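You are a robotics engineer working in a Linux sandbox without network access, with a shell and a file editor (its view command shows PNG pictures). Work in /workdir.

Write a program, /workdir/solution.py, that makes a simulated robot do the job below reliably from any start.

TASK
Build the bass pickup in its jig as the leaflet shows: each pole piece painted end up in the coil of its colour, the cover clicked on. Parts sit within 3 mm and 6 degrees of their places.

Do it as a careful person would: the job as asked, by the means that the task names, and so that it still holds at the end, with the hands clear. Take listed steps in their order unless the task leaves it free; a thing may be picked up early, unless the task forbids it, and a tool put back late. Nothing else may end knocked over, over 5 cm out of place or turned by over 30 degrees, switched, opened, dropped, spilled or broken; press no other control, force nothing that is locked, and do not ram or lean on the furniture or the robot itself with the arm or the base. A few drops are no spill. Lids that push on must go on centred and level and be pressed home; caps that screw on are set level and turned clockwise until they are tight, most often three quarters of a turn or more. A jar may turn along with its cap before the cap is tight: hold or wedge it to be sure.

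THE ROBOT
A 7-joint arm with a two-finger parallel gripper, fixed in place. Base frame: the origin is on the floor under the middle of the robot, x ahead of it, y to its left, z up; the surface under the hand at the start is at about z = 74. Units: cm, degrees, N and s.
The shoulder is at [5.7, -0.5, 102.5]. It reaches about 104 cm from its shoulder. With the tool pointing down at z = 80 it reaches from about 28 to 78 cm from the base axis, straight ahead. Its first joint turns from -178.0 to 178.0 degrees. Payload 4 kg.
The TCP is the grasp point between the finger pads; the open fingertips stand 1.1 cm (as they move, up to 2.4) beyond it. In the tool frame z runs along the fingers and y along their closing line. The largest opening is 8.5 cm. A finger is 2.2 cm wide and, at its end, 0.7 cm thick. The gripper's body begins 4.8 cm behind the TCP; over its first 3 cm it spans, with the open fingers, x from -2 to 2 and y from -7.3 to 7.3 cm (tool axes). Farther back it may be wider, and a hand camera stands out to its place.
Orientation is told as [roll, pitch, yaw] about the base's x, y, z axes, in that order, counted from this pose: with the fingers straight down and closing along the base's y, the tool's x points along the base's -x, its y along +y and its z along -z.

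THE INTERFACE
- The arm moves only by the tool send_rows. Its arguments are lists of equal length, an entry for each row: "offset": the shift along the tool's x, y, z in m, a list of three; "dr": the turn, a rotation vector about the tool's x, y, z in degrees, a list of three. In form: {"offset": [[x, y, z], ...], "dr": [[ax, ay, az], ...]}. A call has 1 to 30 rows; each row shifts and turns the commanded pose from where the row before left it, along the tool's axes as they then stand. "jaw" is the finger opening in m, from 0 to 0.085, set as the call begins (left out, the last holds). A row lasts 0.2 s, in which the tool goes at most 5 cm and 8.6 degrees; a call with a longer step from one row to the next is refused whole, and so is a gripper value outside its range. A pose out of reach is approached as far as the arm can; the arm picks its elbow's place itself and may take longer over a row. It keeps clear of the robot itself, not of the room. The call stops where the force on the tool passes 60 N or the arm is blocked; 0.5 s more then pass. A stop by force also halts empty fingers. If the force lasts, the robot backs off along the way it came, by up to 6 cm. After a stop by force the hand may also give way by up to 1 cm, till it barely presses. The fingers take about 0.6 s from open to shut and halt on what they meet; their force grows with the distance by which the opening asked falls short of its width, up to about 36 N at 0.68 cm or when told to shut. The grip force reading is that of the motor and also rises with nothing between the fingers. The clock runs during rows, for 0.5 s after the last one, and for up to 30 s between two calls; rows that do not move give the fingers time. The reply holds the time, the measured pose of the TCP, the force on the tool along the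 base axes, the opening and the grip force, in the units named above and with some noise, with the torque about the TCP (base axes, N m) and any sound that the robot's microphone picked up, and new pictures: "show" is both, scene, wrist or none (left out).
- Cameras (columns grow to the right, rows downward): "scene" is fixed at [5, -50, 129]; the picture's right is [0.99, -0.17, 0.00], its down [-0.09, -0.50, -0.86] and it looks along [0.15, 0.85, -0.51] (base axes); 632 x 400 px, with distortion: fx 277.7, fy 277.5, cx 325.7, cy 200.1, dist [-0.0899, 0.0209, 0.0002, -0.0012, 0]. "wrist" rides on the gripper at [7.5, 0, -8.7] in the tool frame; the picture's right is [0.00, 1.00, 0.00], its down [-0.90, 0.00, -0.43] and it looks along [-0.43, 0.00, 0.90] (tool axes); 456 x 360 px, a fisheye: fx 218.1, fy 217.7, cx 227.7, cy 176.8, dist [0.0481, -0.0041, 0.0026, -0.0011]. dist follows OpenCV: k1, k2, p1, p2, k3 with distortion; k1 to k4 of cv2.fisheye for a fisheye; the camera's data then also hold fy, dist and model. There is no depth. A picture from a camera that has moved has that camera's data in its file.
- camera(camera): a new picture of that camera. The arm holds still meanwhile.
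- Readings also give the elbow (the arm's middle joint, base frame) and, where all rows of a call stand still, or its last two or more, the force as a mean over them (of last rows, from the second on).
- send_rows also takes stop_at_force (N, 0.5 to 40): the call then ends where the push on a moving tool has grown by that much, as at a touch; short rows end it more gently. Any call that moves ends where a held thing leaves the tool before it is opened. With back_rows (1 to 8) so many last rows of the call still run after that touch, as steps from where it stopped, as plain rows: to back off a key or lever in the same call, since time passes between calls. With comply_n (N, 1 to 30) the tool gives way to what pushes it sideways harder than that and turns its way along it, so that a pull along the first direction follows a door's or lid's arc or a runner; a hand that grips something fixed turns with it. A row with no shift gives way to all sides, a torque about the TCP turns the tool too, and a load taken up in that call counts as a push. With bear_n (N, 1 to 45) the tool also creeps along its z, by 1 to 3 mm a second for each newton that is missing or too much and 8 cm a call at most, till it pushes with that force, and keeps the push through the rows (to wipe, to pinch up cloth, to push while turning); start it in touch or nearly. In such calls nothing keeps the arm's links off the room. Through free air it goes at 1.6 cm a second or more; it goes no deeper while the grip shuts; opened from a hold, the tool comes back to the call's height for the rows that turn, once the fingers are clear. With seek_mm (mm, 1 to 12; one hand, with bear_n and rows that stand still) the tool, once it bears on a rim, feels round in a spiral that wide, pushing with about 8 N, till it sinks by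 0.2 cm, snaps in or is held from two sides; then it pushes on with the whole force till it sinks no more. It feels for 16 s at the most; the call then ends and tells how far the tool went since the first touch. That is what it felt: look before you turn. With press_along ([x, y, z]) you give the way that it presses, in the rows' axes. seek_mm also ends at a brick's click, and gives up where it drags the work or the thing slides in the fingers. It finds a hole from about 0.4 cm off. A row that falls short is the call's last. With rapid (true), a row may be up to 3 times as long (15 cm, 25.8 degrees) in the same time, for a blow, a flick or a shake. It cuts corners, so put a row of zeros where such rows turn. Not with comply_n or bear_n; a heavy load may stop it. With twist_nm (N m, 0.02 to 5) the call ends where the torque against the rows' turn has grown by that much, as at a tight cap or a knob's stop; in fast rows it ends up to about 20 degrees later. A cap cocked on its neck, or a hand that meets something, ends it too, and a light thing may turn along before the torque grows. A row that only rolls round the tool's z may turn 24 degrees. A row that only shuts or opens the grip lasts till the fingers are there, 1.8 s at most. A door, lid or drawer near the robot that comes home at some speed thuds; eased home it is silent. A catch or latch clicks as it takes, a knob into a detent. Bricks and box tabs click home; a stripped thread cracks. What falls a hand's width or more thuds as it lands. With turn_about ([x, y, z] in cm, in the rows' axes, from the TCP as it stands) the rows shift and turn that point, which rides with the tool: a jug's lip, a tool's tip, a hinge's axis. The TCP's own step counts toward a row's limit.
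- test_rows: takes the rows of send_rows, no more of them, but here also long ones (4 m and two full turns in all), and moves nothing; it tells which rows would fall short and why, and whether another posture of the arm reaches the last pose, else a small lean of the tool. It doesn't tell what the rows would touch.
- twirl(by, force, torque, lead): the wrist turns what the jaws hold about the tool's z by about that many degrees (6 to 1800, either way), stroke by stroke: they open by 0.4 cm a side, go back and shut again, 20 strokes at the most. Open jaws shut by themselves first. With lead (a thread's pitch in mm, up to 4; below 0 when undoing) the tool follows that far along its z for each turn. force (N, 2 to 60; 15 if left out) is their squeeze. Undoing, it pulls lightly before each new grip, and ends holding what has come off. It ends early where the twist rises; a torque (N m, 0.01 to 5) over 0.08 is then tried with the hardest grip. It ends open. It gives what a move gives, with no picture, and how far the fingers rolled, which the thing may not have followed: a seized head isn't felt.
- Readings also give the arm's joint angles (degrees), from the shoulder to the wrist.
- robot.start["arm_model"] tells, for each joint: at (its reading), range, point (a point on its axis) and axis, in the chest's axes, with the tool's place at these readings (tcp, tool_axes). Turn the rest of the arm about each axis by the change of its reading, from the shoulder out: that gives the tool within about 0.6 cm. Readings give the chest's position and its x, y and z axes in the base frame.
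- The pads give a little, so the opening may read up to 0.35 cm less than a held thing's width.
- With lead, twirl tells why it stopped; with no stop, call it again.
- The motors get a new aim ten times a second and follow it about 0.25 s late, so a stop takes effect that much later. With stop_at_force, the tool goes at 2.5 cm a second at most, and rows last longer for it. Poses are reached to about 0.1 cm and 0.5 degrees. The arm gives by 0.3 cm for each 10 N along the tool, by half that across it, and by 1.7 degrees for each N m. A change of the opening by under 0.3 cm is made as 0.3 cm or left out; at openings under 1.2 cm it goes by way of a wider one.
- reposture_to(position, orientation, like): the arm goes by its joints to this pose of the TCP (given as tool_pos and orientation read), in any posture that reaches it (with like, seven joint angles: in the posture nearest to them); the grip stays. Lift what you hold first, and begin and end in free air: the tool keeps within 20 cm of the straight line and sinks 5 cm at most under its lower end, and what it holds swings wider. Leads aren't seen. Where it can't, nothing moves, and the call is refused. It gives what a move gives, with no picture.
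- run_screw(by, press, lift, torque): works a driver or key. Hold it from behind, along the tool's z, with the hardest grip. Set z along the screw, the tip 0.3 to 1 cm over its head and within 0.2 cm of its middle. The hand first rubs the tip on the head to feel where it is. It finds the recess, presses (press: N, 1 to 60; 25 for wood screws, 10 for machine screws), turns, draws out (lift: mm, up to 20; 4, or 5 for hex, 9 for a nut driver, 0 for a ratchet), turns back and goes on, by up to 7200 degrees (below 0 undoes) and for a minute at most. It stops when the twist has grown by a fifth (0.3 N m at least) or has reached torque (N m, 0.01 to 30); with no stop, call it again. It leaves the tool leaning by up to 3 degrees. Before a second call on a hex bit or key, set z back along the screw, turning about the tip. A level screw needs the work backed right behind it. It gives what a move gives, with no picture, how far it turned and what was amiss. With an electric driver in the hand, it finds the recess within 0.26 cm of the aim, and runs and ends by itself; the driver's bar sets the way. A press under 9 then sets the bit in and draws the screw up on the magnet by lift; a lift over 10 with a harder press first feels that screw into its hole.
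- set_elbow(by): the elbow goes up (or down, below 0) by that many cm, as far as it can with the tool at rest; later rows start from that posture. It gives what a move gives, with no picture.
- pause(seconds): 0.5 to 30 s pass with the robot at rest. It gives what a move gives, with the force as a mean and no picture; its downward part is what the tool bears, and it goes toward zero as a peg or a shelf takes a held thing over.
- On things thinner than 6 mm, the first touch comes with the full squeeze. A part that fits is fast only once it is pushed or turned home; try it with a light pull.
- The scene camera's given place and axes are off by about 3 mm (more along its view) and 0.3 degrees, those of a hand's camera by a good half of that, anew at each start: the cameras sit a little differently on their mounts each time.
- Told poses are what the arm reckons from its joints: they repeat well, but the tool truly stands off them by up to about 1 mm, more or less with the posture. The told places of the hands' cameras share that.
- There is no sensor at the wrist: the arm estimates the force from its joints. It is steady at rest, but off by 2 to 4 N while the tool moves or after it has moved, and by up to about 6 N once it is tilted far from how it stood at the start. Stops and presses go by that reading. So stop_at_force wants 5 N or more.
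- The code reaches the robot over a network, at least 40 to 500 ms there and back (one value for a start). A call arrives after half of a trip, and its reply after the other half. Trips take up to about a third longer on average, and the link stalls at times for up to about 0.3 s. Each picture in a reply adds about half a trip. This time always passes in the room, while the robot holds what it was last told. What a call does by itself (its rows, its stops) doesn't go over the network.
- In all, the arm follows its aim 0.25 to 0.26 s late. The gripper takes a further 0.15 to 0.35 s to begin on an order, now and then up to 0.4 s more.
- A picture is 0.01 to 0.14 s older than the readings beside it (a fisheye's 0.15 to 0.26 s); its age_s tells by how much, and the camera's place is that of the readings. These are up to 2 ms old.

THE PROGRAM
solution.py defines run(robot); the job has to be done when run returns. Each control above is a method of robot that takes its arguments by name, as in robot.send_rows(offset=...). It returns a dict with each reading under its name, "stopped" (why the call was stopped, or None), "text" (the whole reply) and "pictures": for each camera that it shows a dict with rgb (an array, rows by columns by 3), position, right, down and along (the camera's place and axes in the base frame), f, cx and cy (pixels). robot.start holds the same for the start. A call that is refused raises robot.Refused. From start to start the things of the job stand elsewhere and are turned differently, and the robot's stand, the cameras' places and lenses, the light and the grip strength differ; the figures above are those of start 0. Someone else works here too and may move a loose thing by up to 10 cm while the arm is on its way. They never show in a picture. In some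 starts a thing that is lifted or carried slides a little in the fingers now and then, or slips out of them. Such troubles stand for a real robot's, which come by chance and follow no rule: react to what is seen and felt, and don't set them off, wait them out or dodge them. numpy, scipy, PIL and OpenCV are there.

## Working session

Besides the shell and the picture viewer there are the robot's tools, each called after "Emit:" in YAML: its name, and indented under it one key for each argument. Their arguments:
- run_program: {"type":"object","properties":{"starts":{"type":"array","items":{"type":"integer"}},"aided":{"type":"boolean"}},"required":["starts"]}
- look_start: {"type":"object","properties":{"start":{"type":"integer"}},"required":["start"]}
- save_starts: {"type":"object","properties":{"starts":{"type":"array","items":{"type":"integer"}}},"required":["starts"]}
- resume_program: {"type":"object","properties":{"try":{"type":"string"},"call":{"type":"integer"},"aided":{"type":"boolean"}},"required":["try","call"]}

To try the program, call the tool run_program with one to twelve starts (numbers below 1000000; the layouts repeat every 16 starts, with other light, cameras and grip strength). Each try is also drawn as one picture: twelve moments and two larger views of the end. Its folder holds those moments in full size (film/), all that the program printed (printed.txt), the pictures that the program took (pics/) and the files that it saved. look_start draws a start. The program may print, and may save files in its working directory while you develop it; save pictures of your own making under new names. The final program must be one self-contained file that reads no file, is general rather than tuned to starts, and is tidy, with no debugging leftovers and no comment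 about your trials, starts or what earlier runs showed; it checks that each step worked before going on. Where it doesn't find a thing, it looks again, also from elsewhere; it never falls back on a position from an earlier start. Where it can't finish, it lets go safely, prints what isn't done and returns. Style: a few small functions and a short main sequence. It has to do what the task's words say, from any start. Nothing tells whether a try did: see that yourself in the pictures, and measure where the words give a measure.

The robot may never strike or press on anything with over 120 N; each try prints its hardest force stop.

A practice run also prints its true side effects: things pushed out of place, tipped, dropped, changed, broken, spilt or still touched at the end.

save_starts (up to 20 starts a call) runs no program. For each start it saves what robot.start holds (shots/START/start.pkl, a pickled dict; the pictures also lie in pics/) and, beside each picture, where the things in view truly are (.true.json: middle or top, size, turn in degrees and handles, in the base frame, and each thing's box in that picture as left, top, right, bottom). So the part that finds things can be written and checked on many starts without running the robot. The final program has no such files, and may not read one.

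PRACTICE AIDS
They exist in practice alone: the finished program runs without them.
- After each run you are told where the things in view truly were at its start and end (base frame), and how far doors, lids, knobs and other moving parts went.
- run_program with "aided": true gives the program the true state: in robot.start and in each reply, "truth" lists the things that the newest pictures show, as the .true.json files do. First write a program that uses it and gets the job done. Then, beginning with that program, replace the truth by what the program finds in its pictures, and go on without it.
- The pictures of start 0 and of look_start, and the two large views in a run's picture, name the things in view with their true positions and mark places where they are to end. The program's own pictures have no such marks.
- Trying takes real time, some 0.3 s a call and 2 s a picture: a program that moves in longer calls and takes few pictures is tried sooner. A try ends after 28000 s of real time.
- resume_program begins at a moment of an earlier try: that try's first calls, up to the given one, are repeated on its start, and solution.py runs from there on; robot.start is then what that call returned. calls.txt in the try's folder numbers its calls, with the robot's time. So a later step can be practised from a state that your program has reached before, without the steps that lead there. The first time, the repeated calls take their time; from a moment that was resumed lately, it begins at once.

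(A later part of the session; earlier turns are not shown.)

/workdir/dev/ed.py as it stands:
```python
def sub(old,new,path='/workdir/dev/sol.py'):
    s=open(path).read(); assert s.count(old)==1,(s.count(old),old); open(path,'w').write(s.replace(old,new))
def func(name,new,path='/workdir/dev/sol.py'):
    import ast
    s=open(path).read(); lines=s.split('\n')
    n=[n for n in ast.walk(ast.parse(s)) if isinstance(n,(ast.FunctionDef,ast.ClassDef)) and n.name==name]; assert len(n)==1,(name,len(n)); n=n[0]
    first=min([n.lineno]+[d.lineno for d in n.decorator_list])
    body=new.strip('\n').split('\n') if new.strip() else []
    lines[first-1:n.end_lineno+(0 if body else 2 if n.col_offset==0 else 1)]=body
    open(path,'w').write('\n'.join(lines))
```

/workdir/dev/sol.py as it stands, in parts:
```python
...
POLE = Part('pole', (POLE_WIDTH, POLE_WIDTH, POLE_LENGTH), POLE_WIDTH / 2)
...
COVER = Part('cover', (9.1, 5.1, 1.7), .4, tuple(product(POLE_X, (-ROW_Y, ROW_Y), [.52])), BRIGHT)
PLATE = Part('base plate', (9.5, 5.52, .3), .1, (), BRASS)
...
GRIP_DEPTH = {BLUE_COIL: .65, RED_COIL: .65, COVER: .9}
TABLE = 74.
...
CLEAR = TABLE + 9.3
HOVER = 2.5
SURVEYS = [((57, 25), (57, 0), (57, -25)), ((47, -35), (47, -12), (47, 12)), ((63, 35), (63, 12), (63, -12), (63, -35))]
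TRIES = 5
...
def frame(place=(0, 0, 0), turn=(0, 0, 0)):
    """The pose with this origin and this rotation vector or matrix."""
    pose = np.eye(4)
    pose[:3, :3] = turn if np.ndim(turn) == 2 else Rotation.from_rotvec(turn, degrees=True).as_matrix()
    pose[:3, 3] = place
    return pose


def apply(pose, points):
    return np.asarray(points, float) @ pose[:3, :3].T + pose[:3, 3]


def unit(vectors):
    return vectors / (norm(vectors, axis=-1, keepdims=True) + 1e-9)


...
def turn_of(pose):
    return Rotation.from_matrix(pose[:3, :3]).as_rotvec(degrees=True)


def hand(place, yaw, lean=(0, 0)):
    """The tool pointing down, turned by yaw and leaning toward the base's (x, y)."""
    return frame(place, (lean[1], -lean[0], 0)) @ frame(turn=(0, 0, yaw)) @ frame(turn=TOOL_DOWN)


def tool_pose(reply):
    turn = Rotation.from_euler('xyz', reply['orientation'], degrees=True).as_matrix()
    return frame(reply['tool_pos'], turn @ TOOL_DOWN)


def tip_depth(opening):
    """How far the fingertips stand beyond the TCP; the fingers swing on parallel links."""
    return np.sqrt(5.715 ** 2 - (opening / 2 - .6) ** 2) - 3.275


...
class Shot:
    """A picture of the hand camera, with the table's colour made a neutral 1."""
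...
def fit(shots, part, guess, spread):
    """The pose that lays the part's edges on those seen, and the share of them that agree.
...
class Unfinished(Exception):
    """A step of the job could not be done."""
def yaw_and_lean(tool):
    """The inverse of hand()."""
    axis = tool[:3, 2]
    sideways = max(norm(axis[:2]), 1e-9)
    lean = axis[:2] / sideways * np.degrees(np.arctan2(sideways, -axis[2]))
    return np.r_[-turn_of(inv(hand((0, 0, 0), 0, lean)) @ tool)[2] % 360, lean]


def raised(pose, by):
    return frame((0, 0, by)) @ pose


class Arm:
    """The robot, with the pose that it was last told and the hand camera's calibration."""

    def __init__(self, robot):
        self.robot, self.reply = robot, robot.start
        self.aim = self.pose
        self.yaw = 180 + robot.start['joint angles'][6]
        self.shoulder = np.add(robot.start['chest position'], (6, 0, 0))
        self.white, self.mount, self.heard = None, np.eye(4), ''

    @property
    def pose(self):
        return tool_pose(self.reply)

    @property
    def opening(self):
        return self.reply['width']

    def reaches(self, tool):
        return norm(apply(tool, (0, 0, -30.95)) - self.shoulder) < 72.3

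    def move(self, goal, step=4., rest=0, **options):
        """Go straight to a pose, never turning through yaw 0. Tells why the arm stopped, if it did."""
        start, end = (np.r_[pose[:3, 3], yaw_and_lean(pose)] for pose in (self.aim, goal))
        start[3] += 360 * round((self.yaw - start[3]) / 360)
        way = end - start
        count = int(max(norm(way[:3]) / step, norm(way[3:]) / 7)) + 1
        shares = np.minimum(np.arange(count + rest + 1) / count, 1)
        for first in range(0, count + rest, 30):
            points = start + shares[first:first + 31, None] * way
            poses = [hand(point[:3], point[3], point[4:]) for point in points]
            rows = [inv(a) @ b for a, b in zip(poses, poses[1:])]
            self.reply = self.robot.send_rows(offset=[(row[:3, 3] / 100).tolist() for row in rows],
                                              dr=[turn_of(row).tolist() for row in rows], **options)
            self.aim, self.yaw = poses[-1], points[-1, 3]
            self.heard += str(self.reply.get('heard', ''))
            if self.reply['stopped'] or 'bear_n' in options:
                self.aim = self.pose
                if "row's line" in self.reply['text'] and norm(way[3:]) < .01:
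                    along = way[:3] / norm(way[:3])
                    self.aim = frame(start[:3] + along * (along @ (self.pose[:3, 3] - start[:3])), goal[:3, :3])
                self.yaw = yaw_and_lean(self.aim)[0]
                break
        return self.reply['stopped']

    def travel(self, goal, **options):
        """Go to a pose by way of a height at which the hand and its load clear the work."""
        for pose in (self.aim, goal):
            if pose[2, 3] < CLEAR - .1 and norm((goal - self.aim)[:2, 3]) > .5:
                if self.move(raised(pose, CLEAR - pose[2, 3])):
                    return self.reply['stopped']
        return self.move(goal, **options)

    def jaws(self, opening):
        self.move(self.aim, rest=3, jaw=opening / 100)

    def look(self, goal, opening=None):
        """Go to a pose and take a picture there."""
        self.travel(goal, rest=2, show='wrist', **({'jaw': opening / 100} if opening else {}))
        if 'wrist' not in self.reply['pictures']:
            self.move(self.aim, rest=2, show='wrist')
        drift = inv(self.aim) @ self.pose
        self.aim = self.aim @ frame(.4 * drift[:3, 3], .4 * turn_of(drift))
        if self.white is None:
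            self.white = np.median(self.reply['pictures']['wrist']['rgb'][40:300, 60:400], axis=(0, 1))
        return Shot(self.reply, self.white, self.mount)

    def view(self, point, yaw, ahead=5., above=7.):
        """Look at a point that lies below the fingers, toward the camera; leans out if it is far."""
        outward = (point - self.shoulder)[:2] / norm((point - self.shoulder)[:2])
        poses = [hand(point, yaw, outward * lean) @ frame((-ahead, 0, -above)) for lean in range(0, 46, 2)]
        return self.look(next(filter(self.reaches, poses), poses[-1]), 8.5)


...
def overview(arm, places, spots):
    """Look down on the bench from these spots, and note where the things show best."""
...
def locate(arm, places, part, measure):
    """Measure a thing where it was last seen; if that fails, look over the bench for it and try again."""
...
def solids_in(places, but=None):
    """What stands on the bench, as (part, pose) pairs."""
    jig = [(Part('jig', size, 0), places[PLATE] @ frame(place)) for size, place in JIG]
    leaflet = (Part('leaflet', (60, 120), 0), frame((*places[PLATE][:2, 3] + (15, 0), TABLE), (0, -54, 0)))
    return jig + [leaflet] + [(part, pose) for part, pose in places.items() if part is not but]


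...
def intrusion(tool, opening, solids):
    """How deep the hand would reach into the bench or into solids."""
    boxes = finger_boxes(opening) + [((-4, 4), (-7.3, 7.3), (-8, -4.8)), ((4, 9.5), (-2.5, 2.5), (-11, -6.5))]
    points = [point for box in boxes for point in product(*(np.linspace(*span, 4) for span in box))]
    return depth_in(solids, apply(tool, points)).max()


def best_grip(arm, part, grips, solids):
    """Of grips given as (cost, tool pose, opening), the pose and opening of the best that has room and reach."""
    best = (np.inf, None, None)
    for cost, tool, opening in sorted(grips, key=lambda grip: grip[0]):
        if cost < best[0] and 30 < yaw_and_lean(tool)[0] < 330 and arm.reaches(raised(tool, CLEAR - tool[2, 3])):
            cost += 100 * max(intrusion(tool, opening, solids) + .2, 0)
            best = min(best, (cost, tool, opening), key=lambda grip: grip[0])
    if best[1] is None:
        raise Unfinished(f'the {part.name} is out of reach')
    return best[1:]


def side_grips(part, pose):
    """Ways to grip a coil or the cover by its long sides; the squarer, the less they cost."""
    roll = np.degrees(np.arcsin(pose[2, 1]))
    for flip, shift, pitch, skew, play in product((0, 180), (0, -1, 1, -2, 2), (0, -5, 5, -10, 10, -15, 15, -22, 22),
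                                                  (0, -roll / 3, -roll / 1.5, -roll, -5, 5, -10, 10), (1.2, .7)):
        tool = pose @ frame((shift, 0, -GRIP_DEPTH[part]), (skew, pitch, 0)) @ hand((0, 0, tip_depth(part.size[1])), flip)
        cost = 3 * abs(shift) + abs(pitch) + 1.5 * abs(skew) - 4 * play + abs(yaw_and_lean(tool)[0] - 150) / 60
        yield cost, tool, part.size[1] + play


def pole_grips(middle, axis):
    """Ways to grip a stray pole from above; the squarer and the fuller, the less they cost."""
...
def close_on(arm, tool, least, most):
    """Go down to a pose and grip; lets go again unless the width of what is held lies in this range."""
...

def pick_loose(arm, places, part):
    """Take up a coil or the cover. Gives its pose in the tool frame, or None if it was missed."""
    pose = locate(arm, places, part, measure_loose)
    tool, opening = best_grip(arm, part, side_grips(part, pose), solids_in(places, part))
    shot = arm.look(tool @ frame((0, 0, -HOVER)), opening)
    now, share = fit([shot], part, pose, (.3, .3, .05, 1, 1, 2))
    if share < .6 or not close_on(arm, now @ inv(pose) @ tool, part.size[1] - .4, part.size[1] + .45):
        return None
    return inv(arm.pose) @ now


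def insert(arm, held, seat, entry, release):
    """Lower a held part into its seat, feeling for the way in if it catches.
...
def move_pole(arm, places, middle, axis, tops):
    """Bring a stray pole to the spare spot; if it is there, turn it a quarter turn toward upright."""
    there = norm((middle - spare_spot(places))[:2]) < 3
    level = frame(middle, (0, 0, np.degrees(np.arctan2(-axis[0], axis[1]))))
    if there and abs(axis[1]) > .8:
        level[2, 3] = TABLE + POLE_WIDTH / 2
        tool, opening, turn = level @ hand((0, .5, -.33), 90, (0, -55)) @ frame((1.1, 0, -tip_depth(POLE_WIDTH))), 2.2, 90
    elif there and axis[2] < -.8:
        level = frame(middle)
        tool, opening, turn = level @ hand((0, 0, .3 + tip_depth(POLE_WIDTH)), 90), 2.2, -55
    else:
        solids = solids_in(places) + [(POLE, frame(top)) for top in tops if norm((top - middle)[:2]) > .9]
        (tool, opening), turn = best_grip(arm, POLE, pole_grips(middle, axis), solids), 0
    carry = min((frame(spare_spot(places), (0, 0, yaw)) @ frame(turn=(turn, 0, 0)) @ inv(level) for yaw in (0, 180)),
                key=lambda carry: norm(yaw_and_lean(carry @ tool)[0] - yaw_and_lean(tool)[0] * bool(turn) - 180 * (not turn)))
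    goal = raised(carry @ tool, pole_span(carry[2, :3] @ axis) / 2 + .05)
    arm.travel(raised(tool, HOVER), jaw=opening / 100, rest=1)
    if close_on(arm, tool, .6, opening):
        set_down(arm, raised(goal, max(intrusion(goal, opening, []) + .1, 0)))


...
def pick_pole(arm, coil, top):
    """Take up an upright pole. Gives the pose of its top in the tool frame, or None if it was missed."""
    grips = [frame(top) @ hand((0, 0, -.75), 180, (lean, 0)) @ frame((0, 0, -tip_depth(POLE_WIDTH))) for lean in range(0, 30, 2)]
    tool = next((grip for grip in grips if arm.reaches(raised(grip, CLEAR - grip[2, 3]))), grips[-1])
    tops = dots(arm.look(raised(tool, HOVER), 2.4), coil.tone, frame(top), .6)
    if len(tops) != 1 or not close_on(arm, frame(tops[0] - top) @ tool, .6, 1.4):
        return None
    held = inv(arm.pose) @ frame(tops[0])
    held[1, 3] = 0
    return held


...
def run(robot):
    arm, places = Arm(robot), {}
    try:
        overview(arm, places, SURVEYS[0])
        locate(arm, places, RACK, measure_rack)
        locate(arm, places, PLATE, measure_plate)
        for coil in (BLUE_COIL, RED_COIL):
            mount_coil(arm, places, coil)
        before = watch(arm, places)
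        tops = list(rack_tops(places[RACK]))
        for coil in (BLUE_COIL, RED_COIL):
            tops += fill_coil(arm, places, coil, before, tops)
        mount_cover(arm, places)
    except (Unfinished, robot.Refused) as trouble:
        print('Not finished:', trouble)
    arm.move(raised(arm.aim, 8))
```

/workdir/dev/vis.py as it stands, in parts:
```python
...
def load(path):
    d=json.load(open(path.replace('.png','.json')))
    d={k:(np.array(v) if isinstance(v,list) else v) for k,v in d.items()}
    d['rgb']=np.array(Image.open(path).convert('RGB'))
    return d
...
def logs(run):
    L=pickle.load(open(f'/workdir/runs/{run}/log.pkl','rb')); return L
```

View /tmp/m1.png

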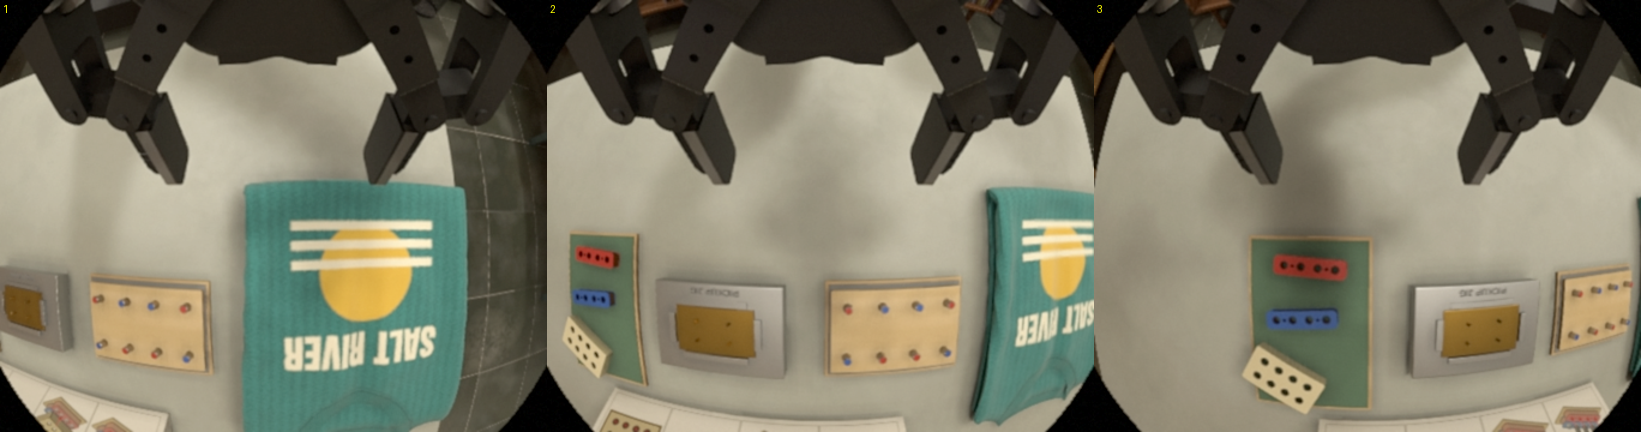

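View /workdir/runs/018_start54/film.png

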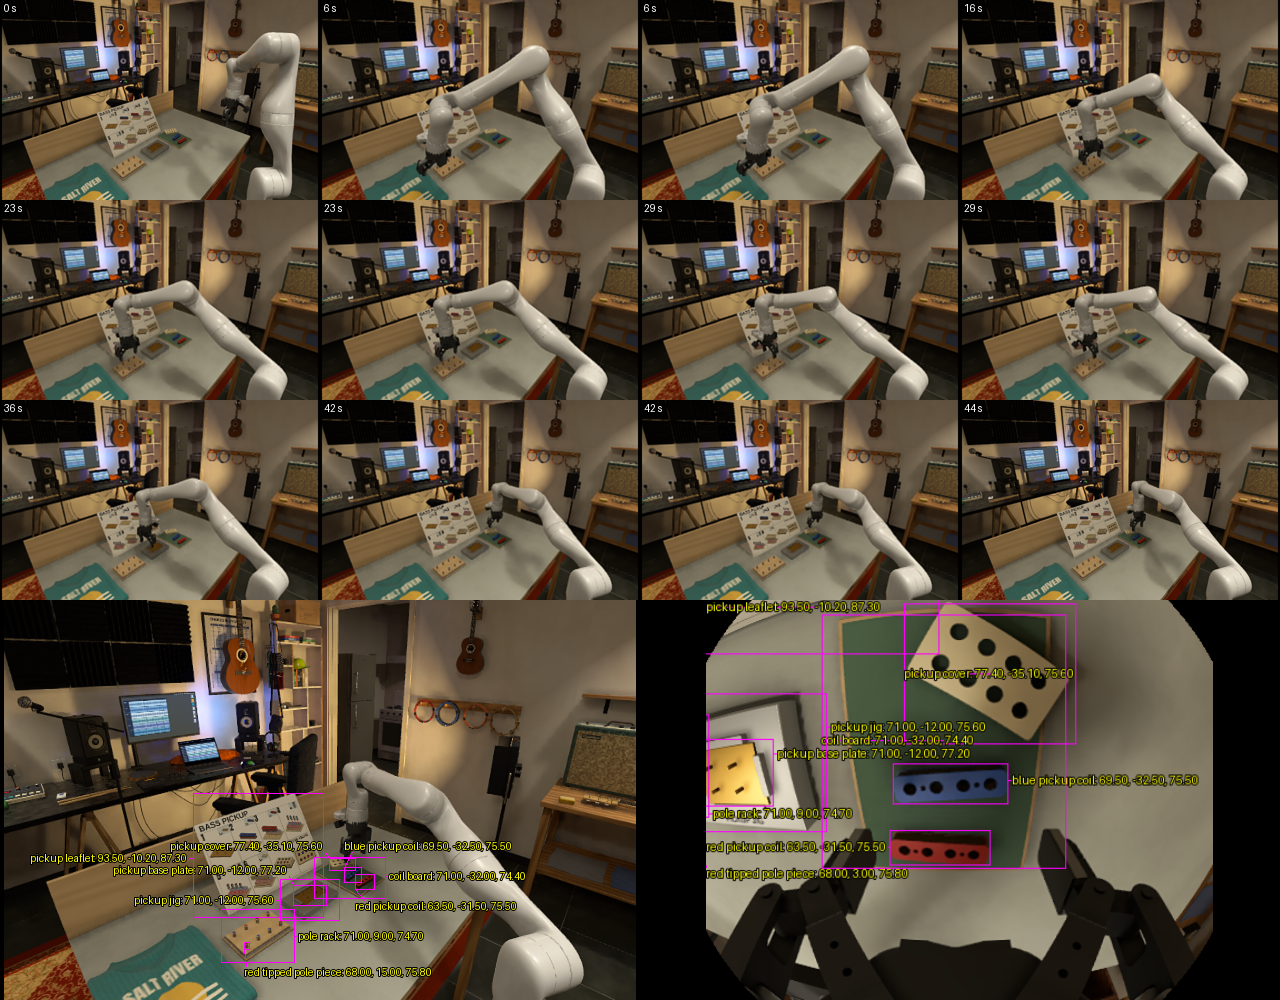

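```bash
cd /workdir/dev; python3 - <<'E'
from ed import *
func('Arm','''
class Arm:
    """The robot, with the pose that it was last told and the hand camera's calibration."""

    def __init__(self, robot):
        self.robot, self.reply = robot, robot.start
        self.aim = self.pose
        self.shoulder = np.add(robot.start['chest position'], (6, 0, 0))
        self.white, self.mount, self.heard = None, np.eye(4), ''

    @property
    def pose(self):
        return tool_pose(self.reply)

    @property
    def opening(self):
        return self.reply['width']

    @property
    def stopped(self):
        return bool(self.reply['stopped']) or 'out of reach' in self.reply['text']

    def reaches(self, tool):
        return norm(apply(tool, (0, 0, -30.95)) - self.shoulder) < 72.3

    def outward(self, point):
        return unit((point - self.shoulder)[:2])

    def home(self):
        """Take up a posture with the elbow up and all joints far from their ends."""
        place = (50, 0, TABLE + 26)
        self.move(raised(self.aim, max(place[2] - self.aim[2, 3], 0)))
        try:
            self.reply = self.robot.reposture_to(position=place, orientation=[0, 0, 180], like=[0, 25, 0, 80, 0, 75, 0])
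        except self.robot.Refused as reason:
            print('Going on in the present posture:', reason)
        self.aim = self.pose

    def move(self, goal, step=4., rest=0, **options):
        """Go straight to a pose, never turning through yaw 0. Tells whether the arm was stopped."""
        start, end = (np.r_[pose[:3, 3], yaw_and_lean(pose)] for pose in (self.aim, goal))
        way = end - start
        count = int(max(norm(way[:3]) / step, norm(way[3:]) / 7)) + 1
        shares = np.minimum(np.arange(count + rest + 1) / count, 1)
        for first in range(0, count + rest, 30):
            poses = [hand(point[:3], point[3], point[4:]) for point in start + shares[first:first + 31, None] * way]
            rows = [inv(a) @ b for a, b in zip(poses, poses[1:])]
            self.reply = self.robot.send_rows(offset=[(row[:3, 3] / 100).tolist() for row in rows],
                                              dr=[turn_of(row).tolist() for row in rows], **options)
            self.aim = poses[-1]
            self.heard += str(self.reply.get('heard', ''))
            if self.stopped or 'bear_n' in options:
                self.aim = self.pose
                if "row's line" in self.reply['text'] and norm(way[3:]) < .01:
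                    along = unit(way[:3])
                    self.aim = frame(start[:3] + along * (along @ (self.pose[:3, 3] - start[:3])), goal[:3, :3])
                break
        return self.stopped

    def travel(self, goal, **options):
        """Go to a pose by way of a height at which the hand and its load clear the work."""
        for pose in (self.aim, goal):
            if pose[2, 3] < CLEAR - .1 and norm((goal - self.aim)[:2, 3]) > .5:
                if self.move(raised(pose, CLEAR - pose[2, 3])):
                    return True
        return self.move(goal, **options)

    def jaws(self, opening):
        self.move(self.aim, rest=3, jaw=opening / 100)

    def look(self, goal, opening=None):
        """Go to a pose and take a picture there."""
        self.travel(goal, rest=2, show='wrist', **({'jaw': opening / 100} if opening else {}))
        if 'wrist' not in self.reply['pictures']:
            self.move(self.aim, rest=2, show='wrist')
        drift = inv(self.aim) @ self.pose
        self.aim = self.aim @ frame(.4 * drift[:3, 3], .4 * turn_of(drift))
        if self.white is None:
            self.white = np.median(self.reply['pictures']['wrist']['rgb'][40:300, 60:400], axis=(0, 1))
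        return Shot(self.reply, self.white, self.mount)

    def view(self, point, yaw, ahead=5., above=7.):
        """Look at a point that lies below the fingers, toward the camera; leans out if it is far."""
        poses = [hand(point, yaw, self.outward(point) * lean) @ frame((-ahead, 0, -above)) for lean in range(0, 46, 2)]
        return self.look(next(filter(self.reaches, poses), poses[-1]), 8.5)
''')
E
python3 - <<'E'
import pickle,numpy as np
# how white was estimated in different first views
import glob
for d in sorted(glob.glob('/workdir/runs/01[4-8]*/log.pkl')):
    L=pickle.load(open(d,'rb'))
    ov=[r for r in L if 'overview' in r.get('tag','') and r.get('pictures')][:3]
    print(d.split('/')[3],[np.median(r['pictures']['wrist']['rgb'][40:300,60:400],axis=(0,1)).tolist() for r in ov])
E
```

```text
014_start32 [[120.0, 112.0, 84.0], [144.0, 133.0, 104.0], [146.0, 136.0, 110.0]]
014_start33 [[115.0, 109.0, 88.0], [116.0, 110.0, 89.0], [97.0, 91.0, 75.0]]
014_start34 [[95.0, 89.0, 71.0], [112.0, 106.0, 84.0], [103.0, 98.0, 80.0]]
014_start35 [[124.0, 120.0, 99.0], [123.0, 118.0, 98.0], [132.0, 127.0, 105.0]]
014_start36 [[124.0, 116.0, 90.0], [125.0, 115.0, 90.0], [134.0, 123.0, 99.0]]
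014_start37 [[112.0, 109.0, 85.0], [113.0, 109.0, 87.0], [98.0, 95.0, 77.0]]
015_start39 [[97.0, 106.0, 87.0], [127.0, 113.0, 92.0], [129.0, 117.0, 94.0]]
015_start40 [[100.0, 89.0, 67.0], [111.0, 98.0, 75.0], [103.0, 92.0, 71.0]]
015_start43 [[130.0, 117.0, 88.0], [141.0, 124.0, 95.0], [147.0, 129.0, 100.0]]
015_start44 [[124.0, 113.0, 81.0], [115.0, 104.0, 77.0], [113.0, 103.0, 80.0]]
015_start46 [[105.0, 97.0, 76.0], [110.0, 96.0, 76.0], [121.0, 107.0, 84.0]]
016_start38 [[126.0, 117.0, 84.0], [129.0, 120.0, 89.0], [154.0, 145.0, 113.0]]
016_start41 [[118.0, 111.0, 90.0], [133.0, 124.0, 103.0], [133.0, 125.0, 104.0]]
016_start42 [[110.0, 105.0, 82.0], [120.0, 110.0, 87.0], [116.0, 108.0, 87.0]]
016_start45 [[130.0, 117.0, 91.0], [161.0, 145.0, 112.0], [147.0, 134.0, 107.0]]
016_start47 [[101.0, 94.0, 77.0], [113.0, 108.0, 88.0], [103.0, 97.0, 81.0]]
017_start48 [[142.0, 131.0, 94.0], [140.0, 128.0, 94.0], [144.0, 133.0, 104.0]]
017_start49 [[110.0, 102.0, 80.0], [100.0, 91.0, 74.0], [108.0, 100.0, 84.0]]
018_start50 [[119.0, 110.0, 89.0], [132.0, 121.0, 97.0], [109.0, 100.0, 83.0]]
018_start51 [[148.0, 134.0, 106.0], [153.0, 137.0, 109.0], [140.0, 125.0, 99.0]]
018_start52 [[121.0, 116.0, 90.0], [122.0, 115.0, 90.0], [124.0, 117.0, 95.0]]
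018_start54 [[140.0, 132.0, 104.0], [144.0, 135.0, 108.0], [137.0, 128.0, 107.0]]
018_start55 [[83.0, 92.0, 71.0], [136.0, 117.0, 89.0], [132.0, 116.0, 88.0]]
018_start60 [[133.0, 124.0, 92.0], [136.0, 126.0, 99.0], [126.0, 117.0, 95.0]]
```

```bash
cd /workdir/dev; python3 - <<'E'
from ed import *
sub("SURVEYS = [((57, 25), (57, 0), (57, -25)),","SURVEYS = [((57, 0), (57, 25), (57, -25)),")
func('best_grip','''
def best_grip(arm, grips, solids):
    """Of grips given as (cost, tool pose, opening), the pose and opening of the best that has room and reach."""
    best = (np.inf, None, None)
    for cost, tool, opening in sorted(grips, key=lambda grip: grip[0]):
        if cost < best[0] and 30 < yaw_and_lean(tool)[0] < 330 and arm.reaches(lifted(tool)):
            cost += 100 * max(intrusion(tool, opening, solids) + .2, 0)
            best = min(best, (cost, tool, opening), key=lambda grip: grip[0])
    return best[1:]
''')
func('raised','''
def raised(pose, by):
    return frame((0, 0, by)) @ pose


def lifted(tool):
    """The tool straight above, at the height at which it and its load clear the work."""
    return raised(tool, max(CLEAR - tool[2, 3], 0))
''')
sub('''        """Go to a pose by way of a height at which the hand and its load clear the work."""
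''','''        """Go to a pose, over the work and not through it."""
''')
sub('''            if pose[2, 3] < CLEAR - .1 and norm((goal - self.aim)[:2, 3]) > .5:
                if self.move(raised(pose, CLEAR - pose[2, 3])):
                    return True
''','''            if pose[2, 3] < CLEAR - .1 and norm((goal - self.aim)[:2, 3]) > .5 and self.move(lifted(pose)):
                return True
''')
func('side_grips','''
def side_grips(part, pose):
    """Ways to grip a coil or the cover by its long sides; the squarer, the less they cost."""
    skews = np.r_[np.linspace(0, -np.degrees(np.arcsin(pose[2, 1])), 4), np.divide((-35, -18, 18, 35), part.size[1])]
    pitches = (0, -5, 5, -10, 10, -15, 15, -22, 22, -30, 30)
    for flip, shift, pitch, skew, play in product((0, 180), (0, -1, 1, -2, 2), pitches, skews, (1.2, .7)):
        tool = pose @ frame((shift, 0, -GRIP_DEPTH[part]), (skew, pitch, 0)) @ hand((0, 0, tip_depth(part.size[1])), flip)
        cost = 3 * abs(shift) + abs(pitch) + 1.5 * abs(skew) - 4 * play + abs(yaw_and_lean(tool)[0] - 150) / 60
        yield cost, tool, part.size[1] + play
''')
func('pick_loose','''
def pull_nearer(arm, part, pose):
    """Hook the fingertips behind a long side of a part that lies too far out, and draw it in."""
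    away = unit(pose[:2, 1] * (pose[:2, 1] @ arm.outward(pose[:3, 3])))
    corner = pose[:3, 3] + (*away * (part.size[1] / 2 + 1.3), .6 - part.size[2])
    yaw = 180 + np.degrees(np.arctan2(away[1], away[0]))
    hooks = (hand(corner, yaw, away * lean) @ frame((1.1, 0, -tip_depth(3))) for lean in range(0, 42, 2))
    tool = next((hook for hook in hooks if arm.reaches(lifted(hook))), None)
    if tool is None:
        raise Unfinished(f'the {part.name} is out of reach')
    if not (arm.travel(raised(tool, HOVER), jaw=.03, rest=1) or arm.move(tool, step=.3, stop_at_force=6)):
        arm.move(frame((*away * -6, 0)) @ tool, step=.5, stop_at_force=8)
    arm.move(frame((*away * .5, HOVER)) @ arm.aim, step=1)


def pick_loose(arm, places, part):
    """Take up a coil or the cover. Gives its pose in the tool frame, or None if it is not held."""
    pose = locate(arm, places, part, measure_loose)
    tool, opening = best_grip(arm, side_grips(part, pose), solids_in(places, part))
    if tool is None:
        return pull_nearer(arm, part, pose)
    shot = arm.look(tool @ frame((0, 0, -HOVER)), opening)
    now, share = fit([shot], part, pose, (.3, .3, .05, 1, 1, 2))
    if share < .6 or not close_on(arm, now @ inv(pose) @ tool, part.size[1] - .4, part.size[1] + .45):
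        return None
    return inv(arm.pose) @ now
''')
sub("(tool, opening), turn = best_grip(arm, POLE, pole_grips(middle, axis), solids), 0\n","(tool, opening), turn = best_grip(arm, pole_grips(middle, axis), solids), 0\n        if tool is None:\n            raise Unfinished('a pole has rolled out of reach')\n")
sub("arm.reaches(raised(grip, CLEAR - grip[2, 3]))","arm.reaches(lifted(grip))")
sub("        overview(arm, places, SURVEYS[0])\n        locate","        arm.home()\n        overview(arm, places, SURVEYS[0])\n        locate")
E
cat > cfar.py <<'E'


def run(robot):
    arm, places = Arm(robot), {}
    arm.home()
    overview(arm, places, SURVEYS[0])
    locate(arm, places, PLATE, measure_plate)
    for _ in range(3):
        held = pick_loose(arm, places, COVER)
        if held is not None:
            arm.move(raised(arm.aim, 2)); break
E
cat sol.py cfar.py trace.py > ../solution.py; echo "_INJECT={};_CAP={}" >> ../solution.py
python3 - <<'E'
import sys; sys.path.insert(0,'/workdir/dev')
from vis import *
ims=[]
for s,idx in ((50,[19,32,47]),(51,[19,32,45]),(52,[19,34,47]),(55,[19,32,45])):
    L=logs(f'018_start{s}')
    for i in idx:
        a=L[i+1]['pictures']['wrist']['rgb']; ims.append(np.uint8(255*(a/255.)**.8)[:280,40:420])
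        print(s,i+1,[(t['name'],t['centre'],t['yaw'],t['tilt']) for t in L[i+1]['truth'] if any(w in t['name'] for w in ('p coil','cover'))])
Image.fromarray(np.vstack([np.hstack(ims[k:k+3]) for k in range(0,12,3)])).save('/tmp/m1.png')
E
```

```text
50 20 [('red pickup coil', [55.0, -8.6, 75.1], -140.0, 27), ('blue pickup coil', [73.0, -16.9, 75.5], 139.0, 0), ('pickup cover', [64.6, -7.7, 76.2], 180.0, 15)]
50 33 [('red pickup coil', [55.0, -8.6, 75.1], -140.0, 27), ('blue pickup coil', [71.6, -11.1, 76.6], 126.0, 16), ('pickup cover', [64.6, -7.7, 76.2], -180.0, 14)]
50 48 [('red pickup coil', [62.0, -0.4, 77.6], 120.0, 11), ('blue pickup coil', [71.6, -11.1, 76.6], 126.0, 16), ('pickup cover', [64.6, -7.7, 76.2], -180.0, 14)]
51 20 [('red pickup coil', [57.2, -8.8, 75.5], 115.0, 0), ('blue pickup coil', [66.5, -11.3, 75.5], -63.0, 0), ('pickup cover', [68.6, 4.3, 78.0], 85.0, 8)]
51 33 [('red pickup coil', [57.2, -8.8, 75.5], 115.0, 0), ('blue pickup coil', [67.2, 1.5, 79.5], -80.0, 8), ('pickup cover', [68.6, 4.5, 78.0], 84.0, 8)]
51 46 [('red pickup coil', [53.6, 0.8, 74.7], 104.0, 0), ('blue pickup coil', [67.2, 1.5, 79.5], -80.0, 8), ('pickup cover', [68.6, 4.5, 78.0], 84.0, 8)]
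52 20 [('red pickup coil', [58.7, -30.0, 75.5], 125.0, 0), ('blue pickup coil', [54.4, -19.8, 75.3], -175.0, 12), ('pickup cover', [69.5, -16.9, 76.9], 88.0, 16)]
52 35 [('red pickup coil', [58.7, -30.0, 75.5], 125.0, 0), ('blue pickup coil', [62.0, -11.8, 77.5], 113.0, 10), ('pickup cover', [69.5, -16.9, 76.9], 88.0, 16)]
52 48 [('red pickup coil', [62.1, -21.2, 75.5], 124.0, 0), ('blue pickup coil', [62.0, -11.8, 77.5], 113.0, 10), ('pickup cover', [69.5, -16.9, 76.9], 88.0, 16)]
55 20 [('red pickup coil', [53.5, -31.5, 75.5], -94.0, 0), ('blue pickup coil', [59.5, -32.5, 75.5], -86.0, 0), ('pickup cover', [65.8, -29.2, 75.6], -95.0, 0)]
55 33 [('red pickup coil', [53.5, -31.5, 75.5], -94.0, 0), ('blue pickup coil', [60.6, -23.7, 76.4], -91.0, 14), ('pickup cover', [65.8, -29.2, 75.6], -95.0, 0)]
55 46 [('red pickup coil', [57.2, -21.3, 77.0], -59.0, 76), ('blue pickup coil', [60.7, -23.7, 76.4], -90.0, 13), ('pickup cover', [65.8, -29.2, 75.6], -95.0, 0)]
```

View /tmp/m1.png

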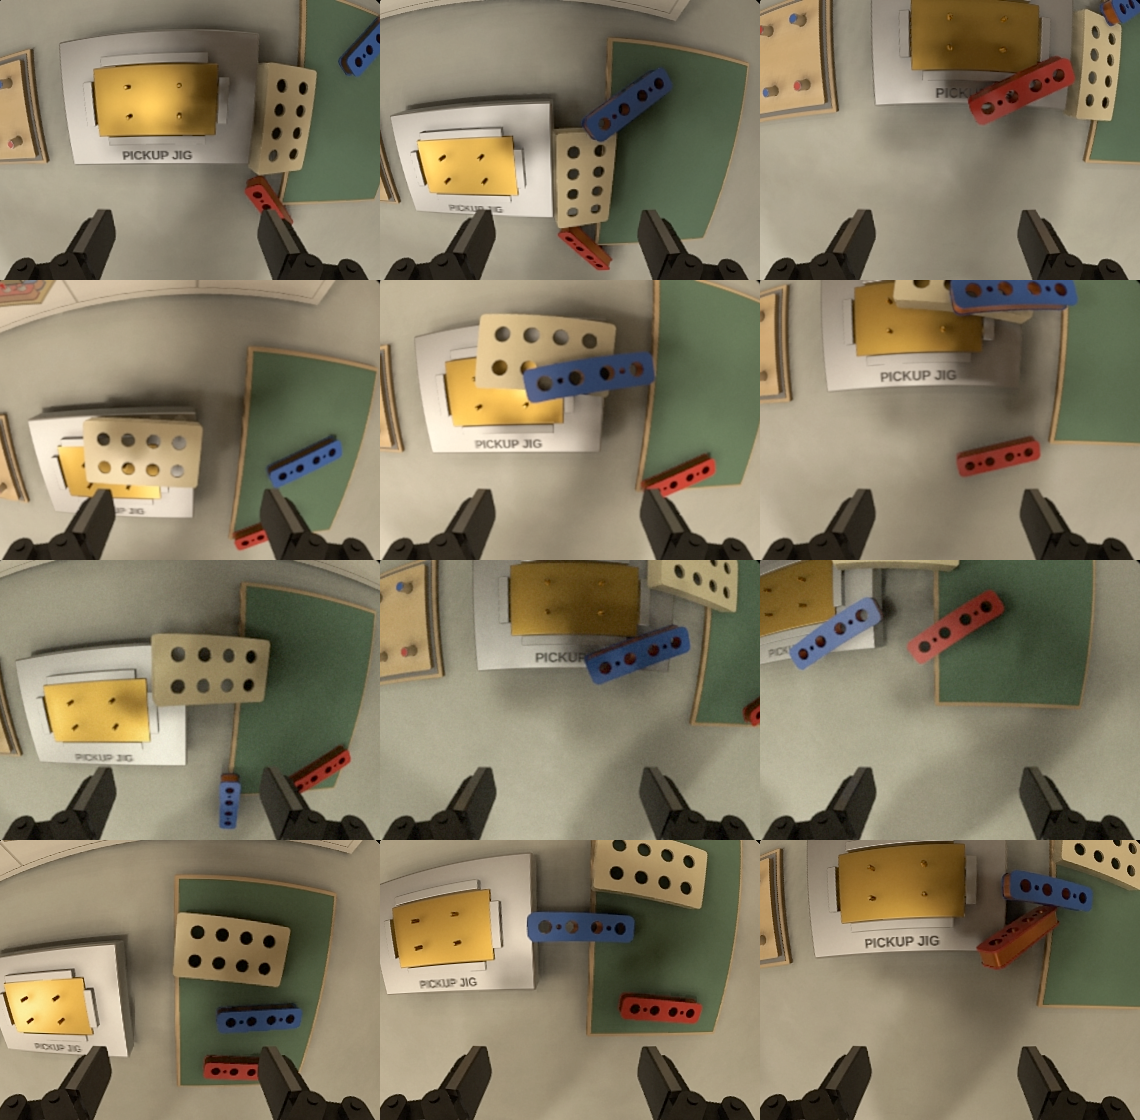

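Emit:
run_program:
  starts: [60,54,36]
  aided: true

```text
start 60: the program ran to its end; ended at 42 s after 15 calls; force stops 0; side effects: wj pickup cover is still touched; picture: runs/019_start60/film.png
truly, at the start (base frame, cm): red pickup coil middle [63.5, -26.5, 75.5], turned -94.0 degrees; blue pickup coil middle [69.5, -27.5, 75.5], turned -86.0 degrees; pickup cover middle [79.8, -25.2, 75.6], turned 95.0 degrees; pickup base plate middle [71.0, -7.0, 77.2], turned -90.0 degrees
truly, at the end (base frame, cm): red pickup coil middle [63.5, -26.5, 75.5], turned -94.0 degrees; blue pickup coil middle [69.5, -27.5, 75.5], turned -86.0 degrees; pickup cover middle [79.9, -25.3, 77.7], turned 95.0 degrees; coil board middle [71.0, -27.0, 74.4], turned -90.0 degrees; pickup base plate middle [71.0, -7.0, 77.2], turned -90.0 degrees; pickup jig middle [71.0, -7.0, 75.6], turned -90.0 degrees; pickup leaflet middle [96.0, -9.5, 87.3], turned -90.0 degrees; pole rack middle [71.0, 14.0, 74.7], turned -90.0 degrees
seeks 0 sounds [] [] cpu 4

start 54: the program ran to its end; ended at 81 s after 34 calls; force stops 0; side effects: none; picture: runs/019_start54/film.png
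truly, at the start (base frame, cm): red pickup coil middle [63.5, -31.5, 75.5], turned -94.0 degrees; red tipped pole piece middle [68.0, 15.0, 75.8], turned -90.0 degrees; blue pickup coil middle [69.5, -32.5, 75.5], turned -86.0 degrees; pickup cover middle [77.4, -35.1, 75.6], turned 60.0 degrees
truly, at the end (base frame, cm): red pickup coil middle [63.5, -31.5, 75.5], turned -94.0 degrees; red tipped pole piece middle [68.0, 15.0, 75.8], turned -90.0 degrees; red tipped pole piece middle [68.0, 3.0, 75.8], turned -90.0 degrees; red tipped pole piece middle [74.0, 7.0, 75.8], turned -90.0 degrees; blue pickup coil middle [67.0, -31.7, 75.5], turned -115.0 degrees; blue tipped pole piece middle [68.0, 11.0, 75.8], turned -90.0 degrees; blue tipped pole piece middle [68.0, 7.0, 75.8], turned -90.0 degrees; blue tipped pole piece middle [74.0, 3.0, 75.8], turned -90.0 degrees; pickup cover middle [70.9, -31.8, 75.6], turned 65.0 degrees; coil board middle [71.0, -32.0, 74.4], turned -90.0 degrees; pickup base plate middle [71.0, -12.0, 77.2], turned -90.0 degrees; pickup jig middle [71.0, -12.0, 75.6], turned -90.0 degrees; pickup leaflet middle [93.5, -10.2, 87.3], turned -90.0 degrees; pole rack middle [71.0, 9.0, 74.7], turned -90.0 degrees
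seeks 0 sounds [] [(24, 'jaws', 'the held thing left the tool')] cpu 7

start 36: the program ran to its end; ended at 45 s after 13 calls; force stops 0; side effects: wj pickup cover is still touched; picture: runs/019_start36/film.png
truly, at the start (base frame, cm): red pickup coil middle [58.7, -30.0, 75.5], turned 125.0 degrees; blue pickup coil middle [54.4, -19.8, 75.3], turned -175.0 degrees; pickup cover middle [71.3, -24.2, 75.6], turned 88.0 degrees; pickup base plate middle [66.0, -7.0, 77.2], turned -90.0 degrees; pickup jig middle [66.0, -7.0, 75.6], turned -90.0 degrees; pole rack middle [66.0, 14.0, 74.7], turned -90.0 degrees
truly, at the end (base frame, cm): red pickup coil middle [58.7, -30.0, 75.5], turned 125.0 degrees; blue pickup coil middle [54.4, -19.8, 75.3], turned -175.0 degrees; pickup cover middle [71.3, -24.2, 77.6], turned 88.0 degrees; coil board middle [66.0, -27.0, 74.4], turned -90.0 degrees; pickup base plate middle [66.0, -7.0, 77.2], turned -90.0 degrees; pickup jig middle [66.0, -7.0, 75.6], turned -90.0 degrees; pickup leaflet middle [89.6, -15.1, 87.3], turned -92.0 degrees; pole rack middle [66.0, 14.0, 74.7], turned -90.0 degrees
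seeks 0 sounds [] [] cpu 4
```

```bash
cd /workdir/dev; for s in 60 54; do echo == $s; cut -c1-230 ../runs/019_start$s/trace.txt | tail -n +7; done; head -3 ../runs/019_start36/trace.txt;  python3 - <<'E'
import pickle
for s in (60,36,54):
    L=pickle.load(open(f'/workdir/runs/019_start{s}/log.pkl','rb'))
    print([ (r.get('joint angles'),r['time']) for r in L[:4]])
E
```

```text
== 60
    search base plate -> (66.17 39.88 76.90 yaw 90.0 tilt 0.0) 
    search base plate -> (70.66 -6.98 76.90 yaw 90.0 tilt 0.0) 
    search pole rack -> (70.59 13.76 75.50 yaw 90.0 tilt 0.0) 
    search pole rack -> (70.57 14.68 75.50 yaw 90.0 tilt 0.0) 
    search pole rack -> (70.26 -7.78 75.50 yaw 95.0 tilt 0.0) 
    search blue coil -> (69.00 -23.63 76.10 yaw 95.0 tilt 0.0) 
    search blue coil -> (48.63 48.78 76.10 yaw 90.0 tilt 0.0) 
    search blue coil -> (69.28 -27.14 76.10 yaw 95.0 tilt 0.0) 
    search red coil -> (63.49 -23.84 76.10 yaw 85.0 tilt 0.0) 
    search red coil -> (74.71 13.80 76.10 yaw 90.0 tilt 0.0) 
    search red coil -> (63.35 -26.30 76.10 yaw 85.0 tilt 0.0) 
    search cover -> (79.39 -23.04 76.40 yaw 95.0 tilt 0.0) 
    search cover -> (60.57 44.28 76.40 yaw 85.0 tilt 0.0) 
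    search cover -> (79.46 -24.98 76.40 yaw 95.0 tilt 0.0) 
6 look<view<measure_plate P [70.65, -0.42, 83.43] [0.0, -0.1, 90.3] F [-0.1, -0.1, -0.5] w 8.53 t 22.6
    search base plate -> (70.86 -6.78 76.90 yaw 90.0 tilt 0.0) 
    fit base plate -> (70.96 -6.92 76.73 yaw 90.0 tilt 0.0) 1.00
7 look<view<measure_loose  [77.58, -24.37, 83.31] [2.3, 7.6, 179.9] F [-0.2, -0.3, -1.3] w 8.53 t 26.4
8 look<view<measure_loose P [77.54, -24.34, 82.65] [2.3, 7.6, 179.9] F [-0.1, 0.3, -0.8] w 8.53 t 27.8
    search cover -> (79.66 -25.18 76.40 yaw 95.0 tilt 0.0) 
    fit cover -> (79.66 -25.10 76.25 yaw 95.2 tilt 0.6) 0.94
9 look<view<measure_loose  [77.55, -24.35, 83.39] [2.4, 7.7, 179.9] F [0.2, -0.9, -0.3] w 8.53 t 28.9
10 look<view<measure_loose P [70.65, -25.48, 83.27] [0.1, 0.1, 179.8] F [0.0, -0.3, -1.7] w 8.53 t 30.4
    fit cover -> (79.63 -25.09 76.19 yaw 95.2 tilt 0.6) 0.97
    best_grip  -> (79.34 -24.58 77.31 yaw -85.6 tilt 16.2) 6.30
11 look<pick_loose  [79.04, -23.87, 83.26] [-6.5, 14.8, 94.4] F [-0.7, -0.9, -0.6] w 8.53 t 34.8
12 look<pick_loose P [79.01, -23.91, 79.74] [-6.5, 14.8, 94.4] F [0.5, -0.4, -1.5] w 6.32 t 36.1
    fit cover -> (79.86 -25.19 76.46 yaw 95.2 tilt 0.6) 0.99
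13 close_on<pick_loose  [79.6, -24.69, 77.62] [-7.2, 14.6, 94.2] F [-0.8, -0.8, -0.5] w 6.32 t 38.6
14 jaws<close_on<pick_loose  [79.6, -24.67, 77.59] [-7.2, 14.6, 94.2] F [-0.7, -1.0, -0.4] w 5.2 t 40.5
    close_on  -> True
    pick_loose cover -> (0.24 -0.06 1.25 yaw -179.1 tilt 16.5)
15   [79.55, -24.71, 79.58] [-7.2, 14.6, 94.2] F [-0.5, -1.0, -0.9] w 5.2 t 41.6
== 54
    search base plate -> (66.66 35.46 76.90 yaw 90.0 tilt 0.0) 
    search base plate -> (71.48 -11.49 76.90 yaw 90.0 tilt 0.0) 
    search pole rack -> (71.02 9.23 75.50 yaw 90.0 tilt 0.0) 
    search pole rack -> (71.06 9.46 75.50 yaw 90.0 tilt 0.0) 
    search pole rack -> (77.08 -32.29 75.50 yaw 85.0 tilt 0.0) 
    search blue coil -> (67.12 -8.07 76.10 yaw 90.0 tilt 0.0) 
    search blue coil -> (51.48 47.49 76.10 yaw 0.0 tilt 0.0) 
    search blue coil -> (69.94 -32.34 76.10 yaw 95.0 tilt 0.0) 
    search red coil -> (84.30 6.77 76.10 yaw 85.0 tilt 0.0) 
    search red coil -> (75.43 8.48 76.10 yaw 90.0 tilt 0.0) 
    search red coil -> (63.79 -31.28 76.10 yaw 85.0 tilt 0.0) 
    search cover -> (67.02 12.03 76.40 yaw 90.0 tilt 0.0) 
    search cover -> (61.06 39.86 76.40 yaw 85.0 tilt 0.0) 
    search cover -> (77.88 -35.09 76.40 yaw 60.0 tilt 0.0) 
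6 look<view<measure_plate P [71.36, -5.45, 83.37] [0.1, 0.1, 90.0] F [-0.9, 0.1, -0.3] w 8.52 t 22.6
    search base plate -> (71.22 -12.57 76.90 yaw 90.0 tilt 0.0) 
    fit base plate -> (71.21 -12.35 77.10 yaw 89.9 tilt 0.0) 1.00
7 look<view<measure_loose  [74.89, -36.46, 83.21] [6.0, 12.6, -179.4] F [-0.3, 1.4, -0.5] w 8.52 t 26.4
8 look<view<measure_loose P [74.94, -36.37, 82.08] [6.0, 12.6, -179.4] F [0.3, 0.6, 0.0] w 8.52 t 27.6
    search cover -> (77.68 -34.89 76.40 yaw 60.0 tilt 0.0) 
    fit cover -> (77.66 -34.95 76.74 yaw 60.2 tilt 0.6) 1.00
9 look<view<measure_loose  [74.94, -36.41, 83.23] [6.0, 12.5, -179.4] F [0.6, 0.4, -0.3] w 8.52 t 28.6
10 look<view<measure_loose P [68.98, -32.92, 83.63] [1.1, 1.9, 179.9] F [-0.4, -0.8, -0.4] w 8.52 t 30.1
    fit cover -> (77.67 -34.97 76.81 yaw 60.2 tilt 0.5) 0.99
    best_grip  -> None None
11 pull_nearer<pick_loose  [81.09, -36.9, 83.22] [-0.1, 23.8, 150.4] F [-0.4, 0.7, -1.4] w 8.52 t 33.1
12 pull_nearer<pick_loose  [81.05, -36.92, 80.77] [0.1, 24.0, 150.4] F [-0.1, 0.9, -1.2] w 2.96 t 34.6
13 pull_nearer<pick_loose  [81.08, -36.91, 78.35] [0.1, 24.0, 150.4] F [0.4, 0.5, 0.0] w 2.96 t 37.1
14 pull_nearer<pick_loose  [75.83, -33.89, 78.28] [0.1, 24.1, 150.4] F [0.7, 0.9, -0.3] w 2.96 t 40.1
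15 pull_nearer<pick_loose  [76.24, -34.16, 80.8] [0.1, 24.0, 150.4] F [0.6, 1.0, -0.1] w 2.96 t 41.3
    pick_loose cover -> None
16 look<view<measure_loose  [76.15, -34.15, 83.12] [0.1, 23.9, 150.4] F [0.6, 1.5, -0.8] w 2.96 t 42.1
17 look<view<measure_loose  [74.94, -36.37, 83.3] [5.4, 10.6, -179.2] F [-0.3, 0.4, -0.3] w 2.96 t 43.7
18 look<view<measure_loose P [74.89, -36.34, 82.65] [5.4, 10.5, -179.3] F [0.2, -0.3, 0.6] w 8.52 t 45.4
    search cover -> (73.47 -32.37 76.81 yaw 65.0 tilt 0.0) 
    fit cover -> (73.25 -32.47 76.77 yaw 65.6 tilt 0.1) 0.98
19 look<view<measure_loose  [74.92, -36.32, 83.32] [5.4, 10.5, -179.3] F [-0.6, -0.6, -0.9] w 8.52 t 46.4
20 look<view<measure_loose P [64.63, -30.77, 83.75] [0.0, 0.0, -179.8] F [0.1, -0.1, -0.4] w 8.52 t 48.1
    fit cover -> (73.25 -32.49 76.79 yaw 65.6 tilt 0.2) 0.99
    best_grip  -> (73.02 -32.38 77.97 yaw -114.4 tilt 7.1) 6.30
21 look<pick_loose  [72.75, -32.28, 83.21] [-6.9, -0.2, 65.3] F [-1.1, 0.5, -0.5] w 8.52 t 53.2
22 look<pick_loose P [72.73, -32.3, 80.46] [-6.9, -0.3, 65.4] F [-0.1, 1.0, 0.0] w 6.32 t 55.0
    fit cover -> (72.91 -32.98 76.77 yaw 65.5 tilt 0.6) 0.98
23 close_on<pick_loose  [72.76, -32.81, 78.48] [-7.2, 0.3, 65.5] F [-0.6, 1.7, 6.4] w 6.36 t 57.5
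24 jaws<close_on<pick_loose  [72.85, -32.99, 78.92] [-8.1, 0.4, 65.5] F [-0.4, 0.5, 1.6] w 0.0 t 59.4 stopped in row 1: the held thing left the tool; the commanded pose is now the measured one
25 jaws<close_on<pick_loose  [72.81, -32.98, 78.89] [-8.1, 0.3, 65.5] F [-0.4, -0.2, -0.2] w 6.36 t 61.6
26 close_on<pick_loose  [72.74, -32.29, 80.33] [-7.1, 0.0, 65.4] F [0.0, -0.8, 0.7] w 6.36 t 62.6
    close_on  -> False
    pick_loose cover -> None
27 look<view<measure_loose  [72.77, -32.25, 83.17] [-7.1, 0.0, 65.4] F [0.4, -0.3, -0.6] w 6.36 t 63.4
28 look<view<measure_loose P [71.3, -33.85, 83.18] [2.6, 5.4, -179.9] F [-0.1, -0.1, -0.1] w 8.52 t 67.8
    search cover -> (75.85 -33.49 76.79 yaw 65.0 tilt 0.0) 
    fit cover -> (75.74 -33.69 76.76 yaw 65.3 tilt 0.7) 1.00
29 look<view<measure_loose P [67.15, -31.97, 83.71] [0.1, 0.1, 179.9] F [1.3, -0.4, 0.6] w 8.52 t 69.4
    fit cover -> (75.73 -33.70 76.73 yaw 65.3 tilt 0.1) 1.00
    best_grip  -> None None
30 pull_nearer<pick_loose  [79.4, -35.34, 83.17] [0.0, 19.5, 155.3] F [-1.1, 0.0, -0.8] w 8.52 t 72.1
31 pull_nearer<pick_loose  [79.43, -35.39, 80.65] [0.1, 19.8, 155.4] F [-0.5, 0.5, 0.2] w 2.96 t 73.9
32 pull_nearer<pick_loose  [79.38, -35.35, 78.19] [0.1, 19.8, 155.4] F [-0.8, 0.9, 0.8] w 2.96 t 76.3
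33 pull_nearer<pick_loose  [73.88, -32.87, 78.2] [0.1, 19.8, 155.4] F [0.7, 0.2, -0.8] w 2.96 t 79.4
34 pull_nearer<pick_loose  [74.28, -33.04, 80.67] [0.1, 19.7, 155.4] F [0.3, 0.4, -1.7] w 2.96 t 80.6
    pick_loose cover -> None
1 home  [46.02, -0.17, 110.41] [0.0, -0.1, -0.1] F [0.0, 0.1, 0.0] w 8.53 t 1.0
2 home  [49.99, 0.02, 99.96] [0.0, 0.0, 179.8] F [-0.7, 1.4, 1.2] w 8.53 t 9.2
3 look<overview P [56.96, 0.01, 94.09] [0.2, 19.9, -179.8] F [0.1, -0.1, 0.4] w 8.53 t 11.2
[([-136.8, -36.0, -78.5, 85.2, -35.9, 100.6, -126.6], 0.0), ([-136.8, -36.0, -78.5, 85.2, -35.9, 100.6, -126.6], 1.3), ([-5.8, 20.7, -8.0, 89.9, 3.1, 69.7, -2.9], 8.4), ([-5.4, 21.3, -7.1, 105.3, 5.2, 33.7, -4.6], 10.2)]
[([127.2, -40.6, 79.8, 84.0, 40.8, 101.1, 138.9], 0.0), ([127.2, -40.6, 79.8, 84.0, 40.8, 101.1, 138.9], 1.0), ([-5.4, 20.6, -7.4, 90.1, 2.7, 69.5, -2.6], 9.2), ([-5.0, 21.3, -6.6, 105.0, 4.8, 34.0, -4.0], 11.2)]
[([-49.2, 18.2, 1.6, 90.6, -0.5, 71.2, -129.2], 0.0), ([-49.2, 18.2, 1.6, 90.6, -0.5, 71.2, -129.2], 1.3), ([-6.4, 20.7, -9.1, 89.9, 3.7, 69.7, -3.3], 8.5), ([-6.4, 21.3, -8.1, 105.3, 5.5, 33.5, -4.8], 10.1)]
```

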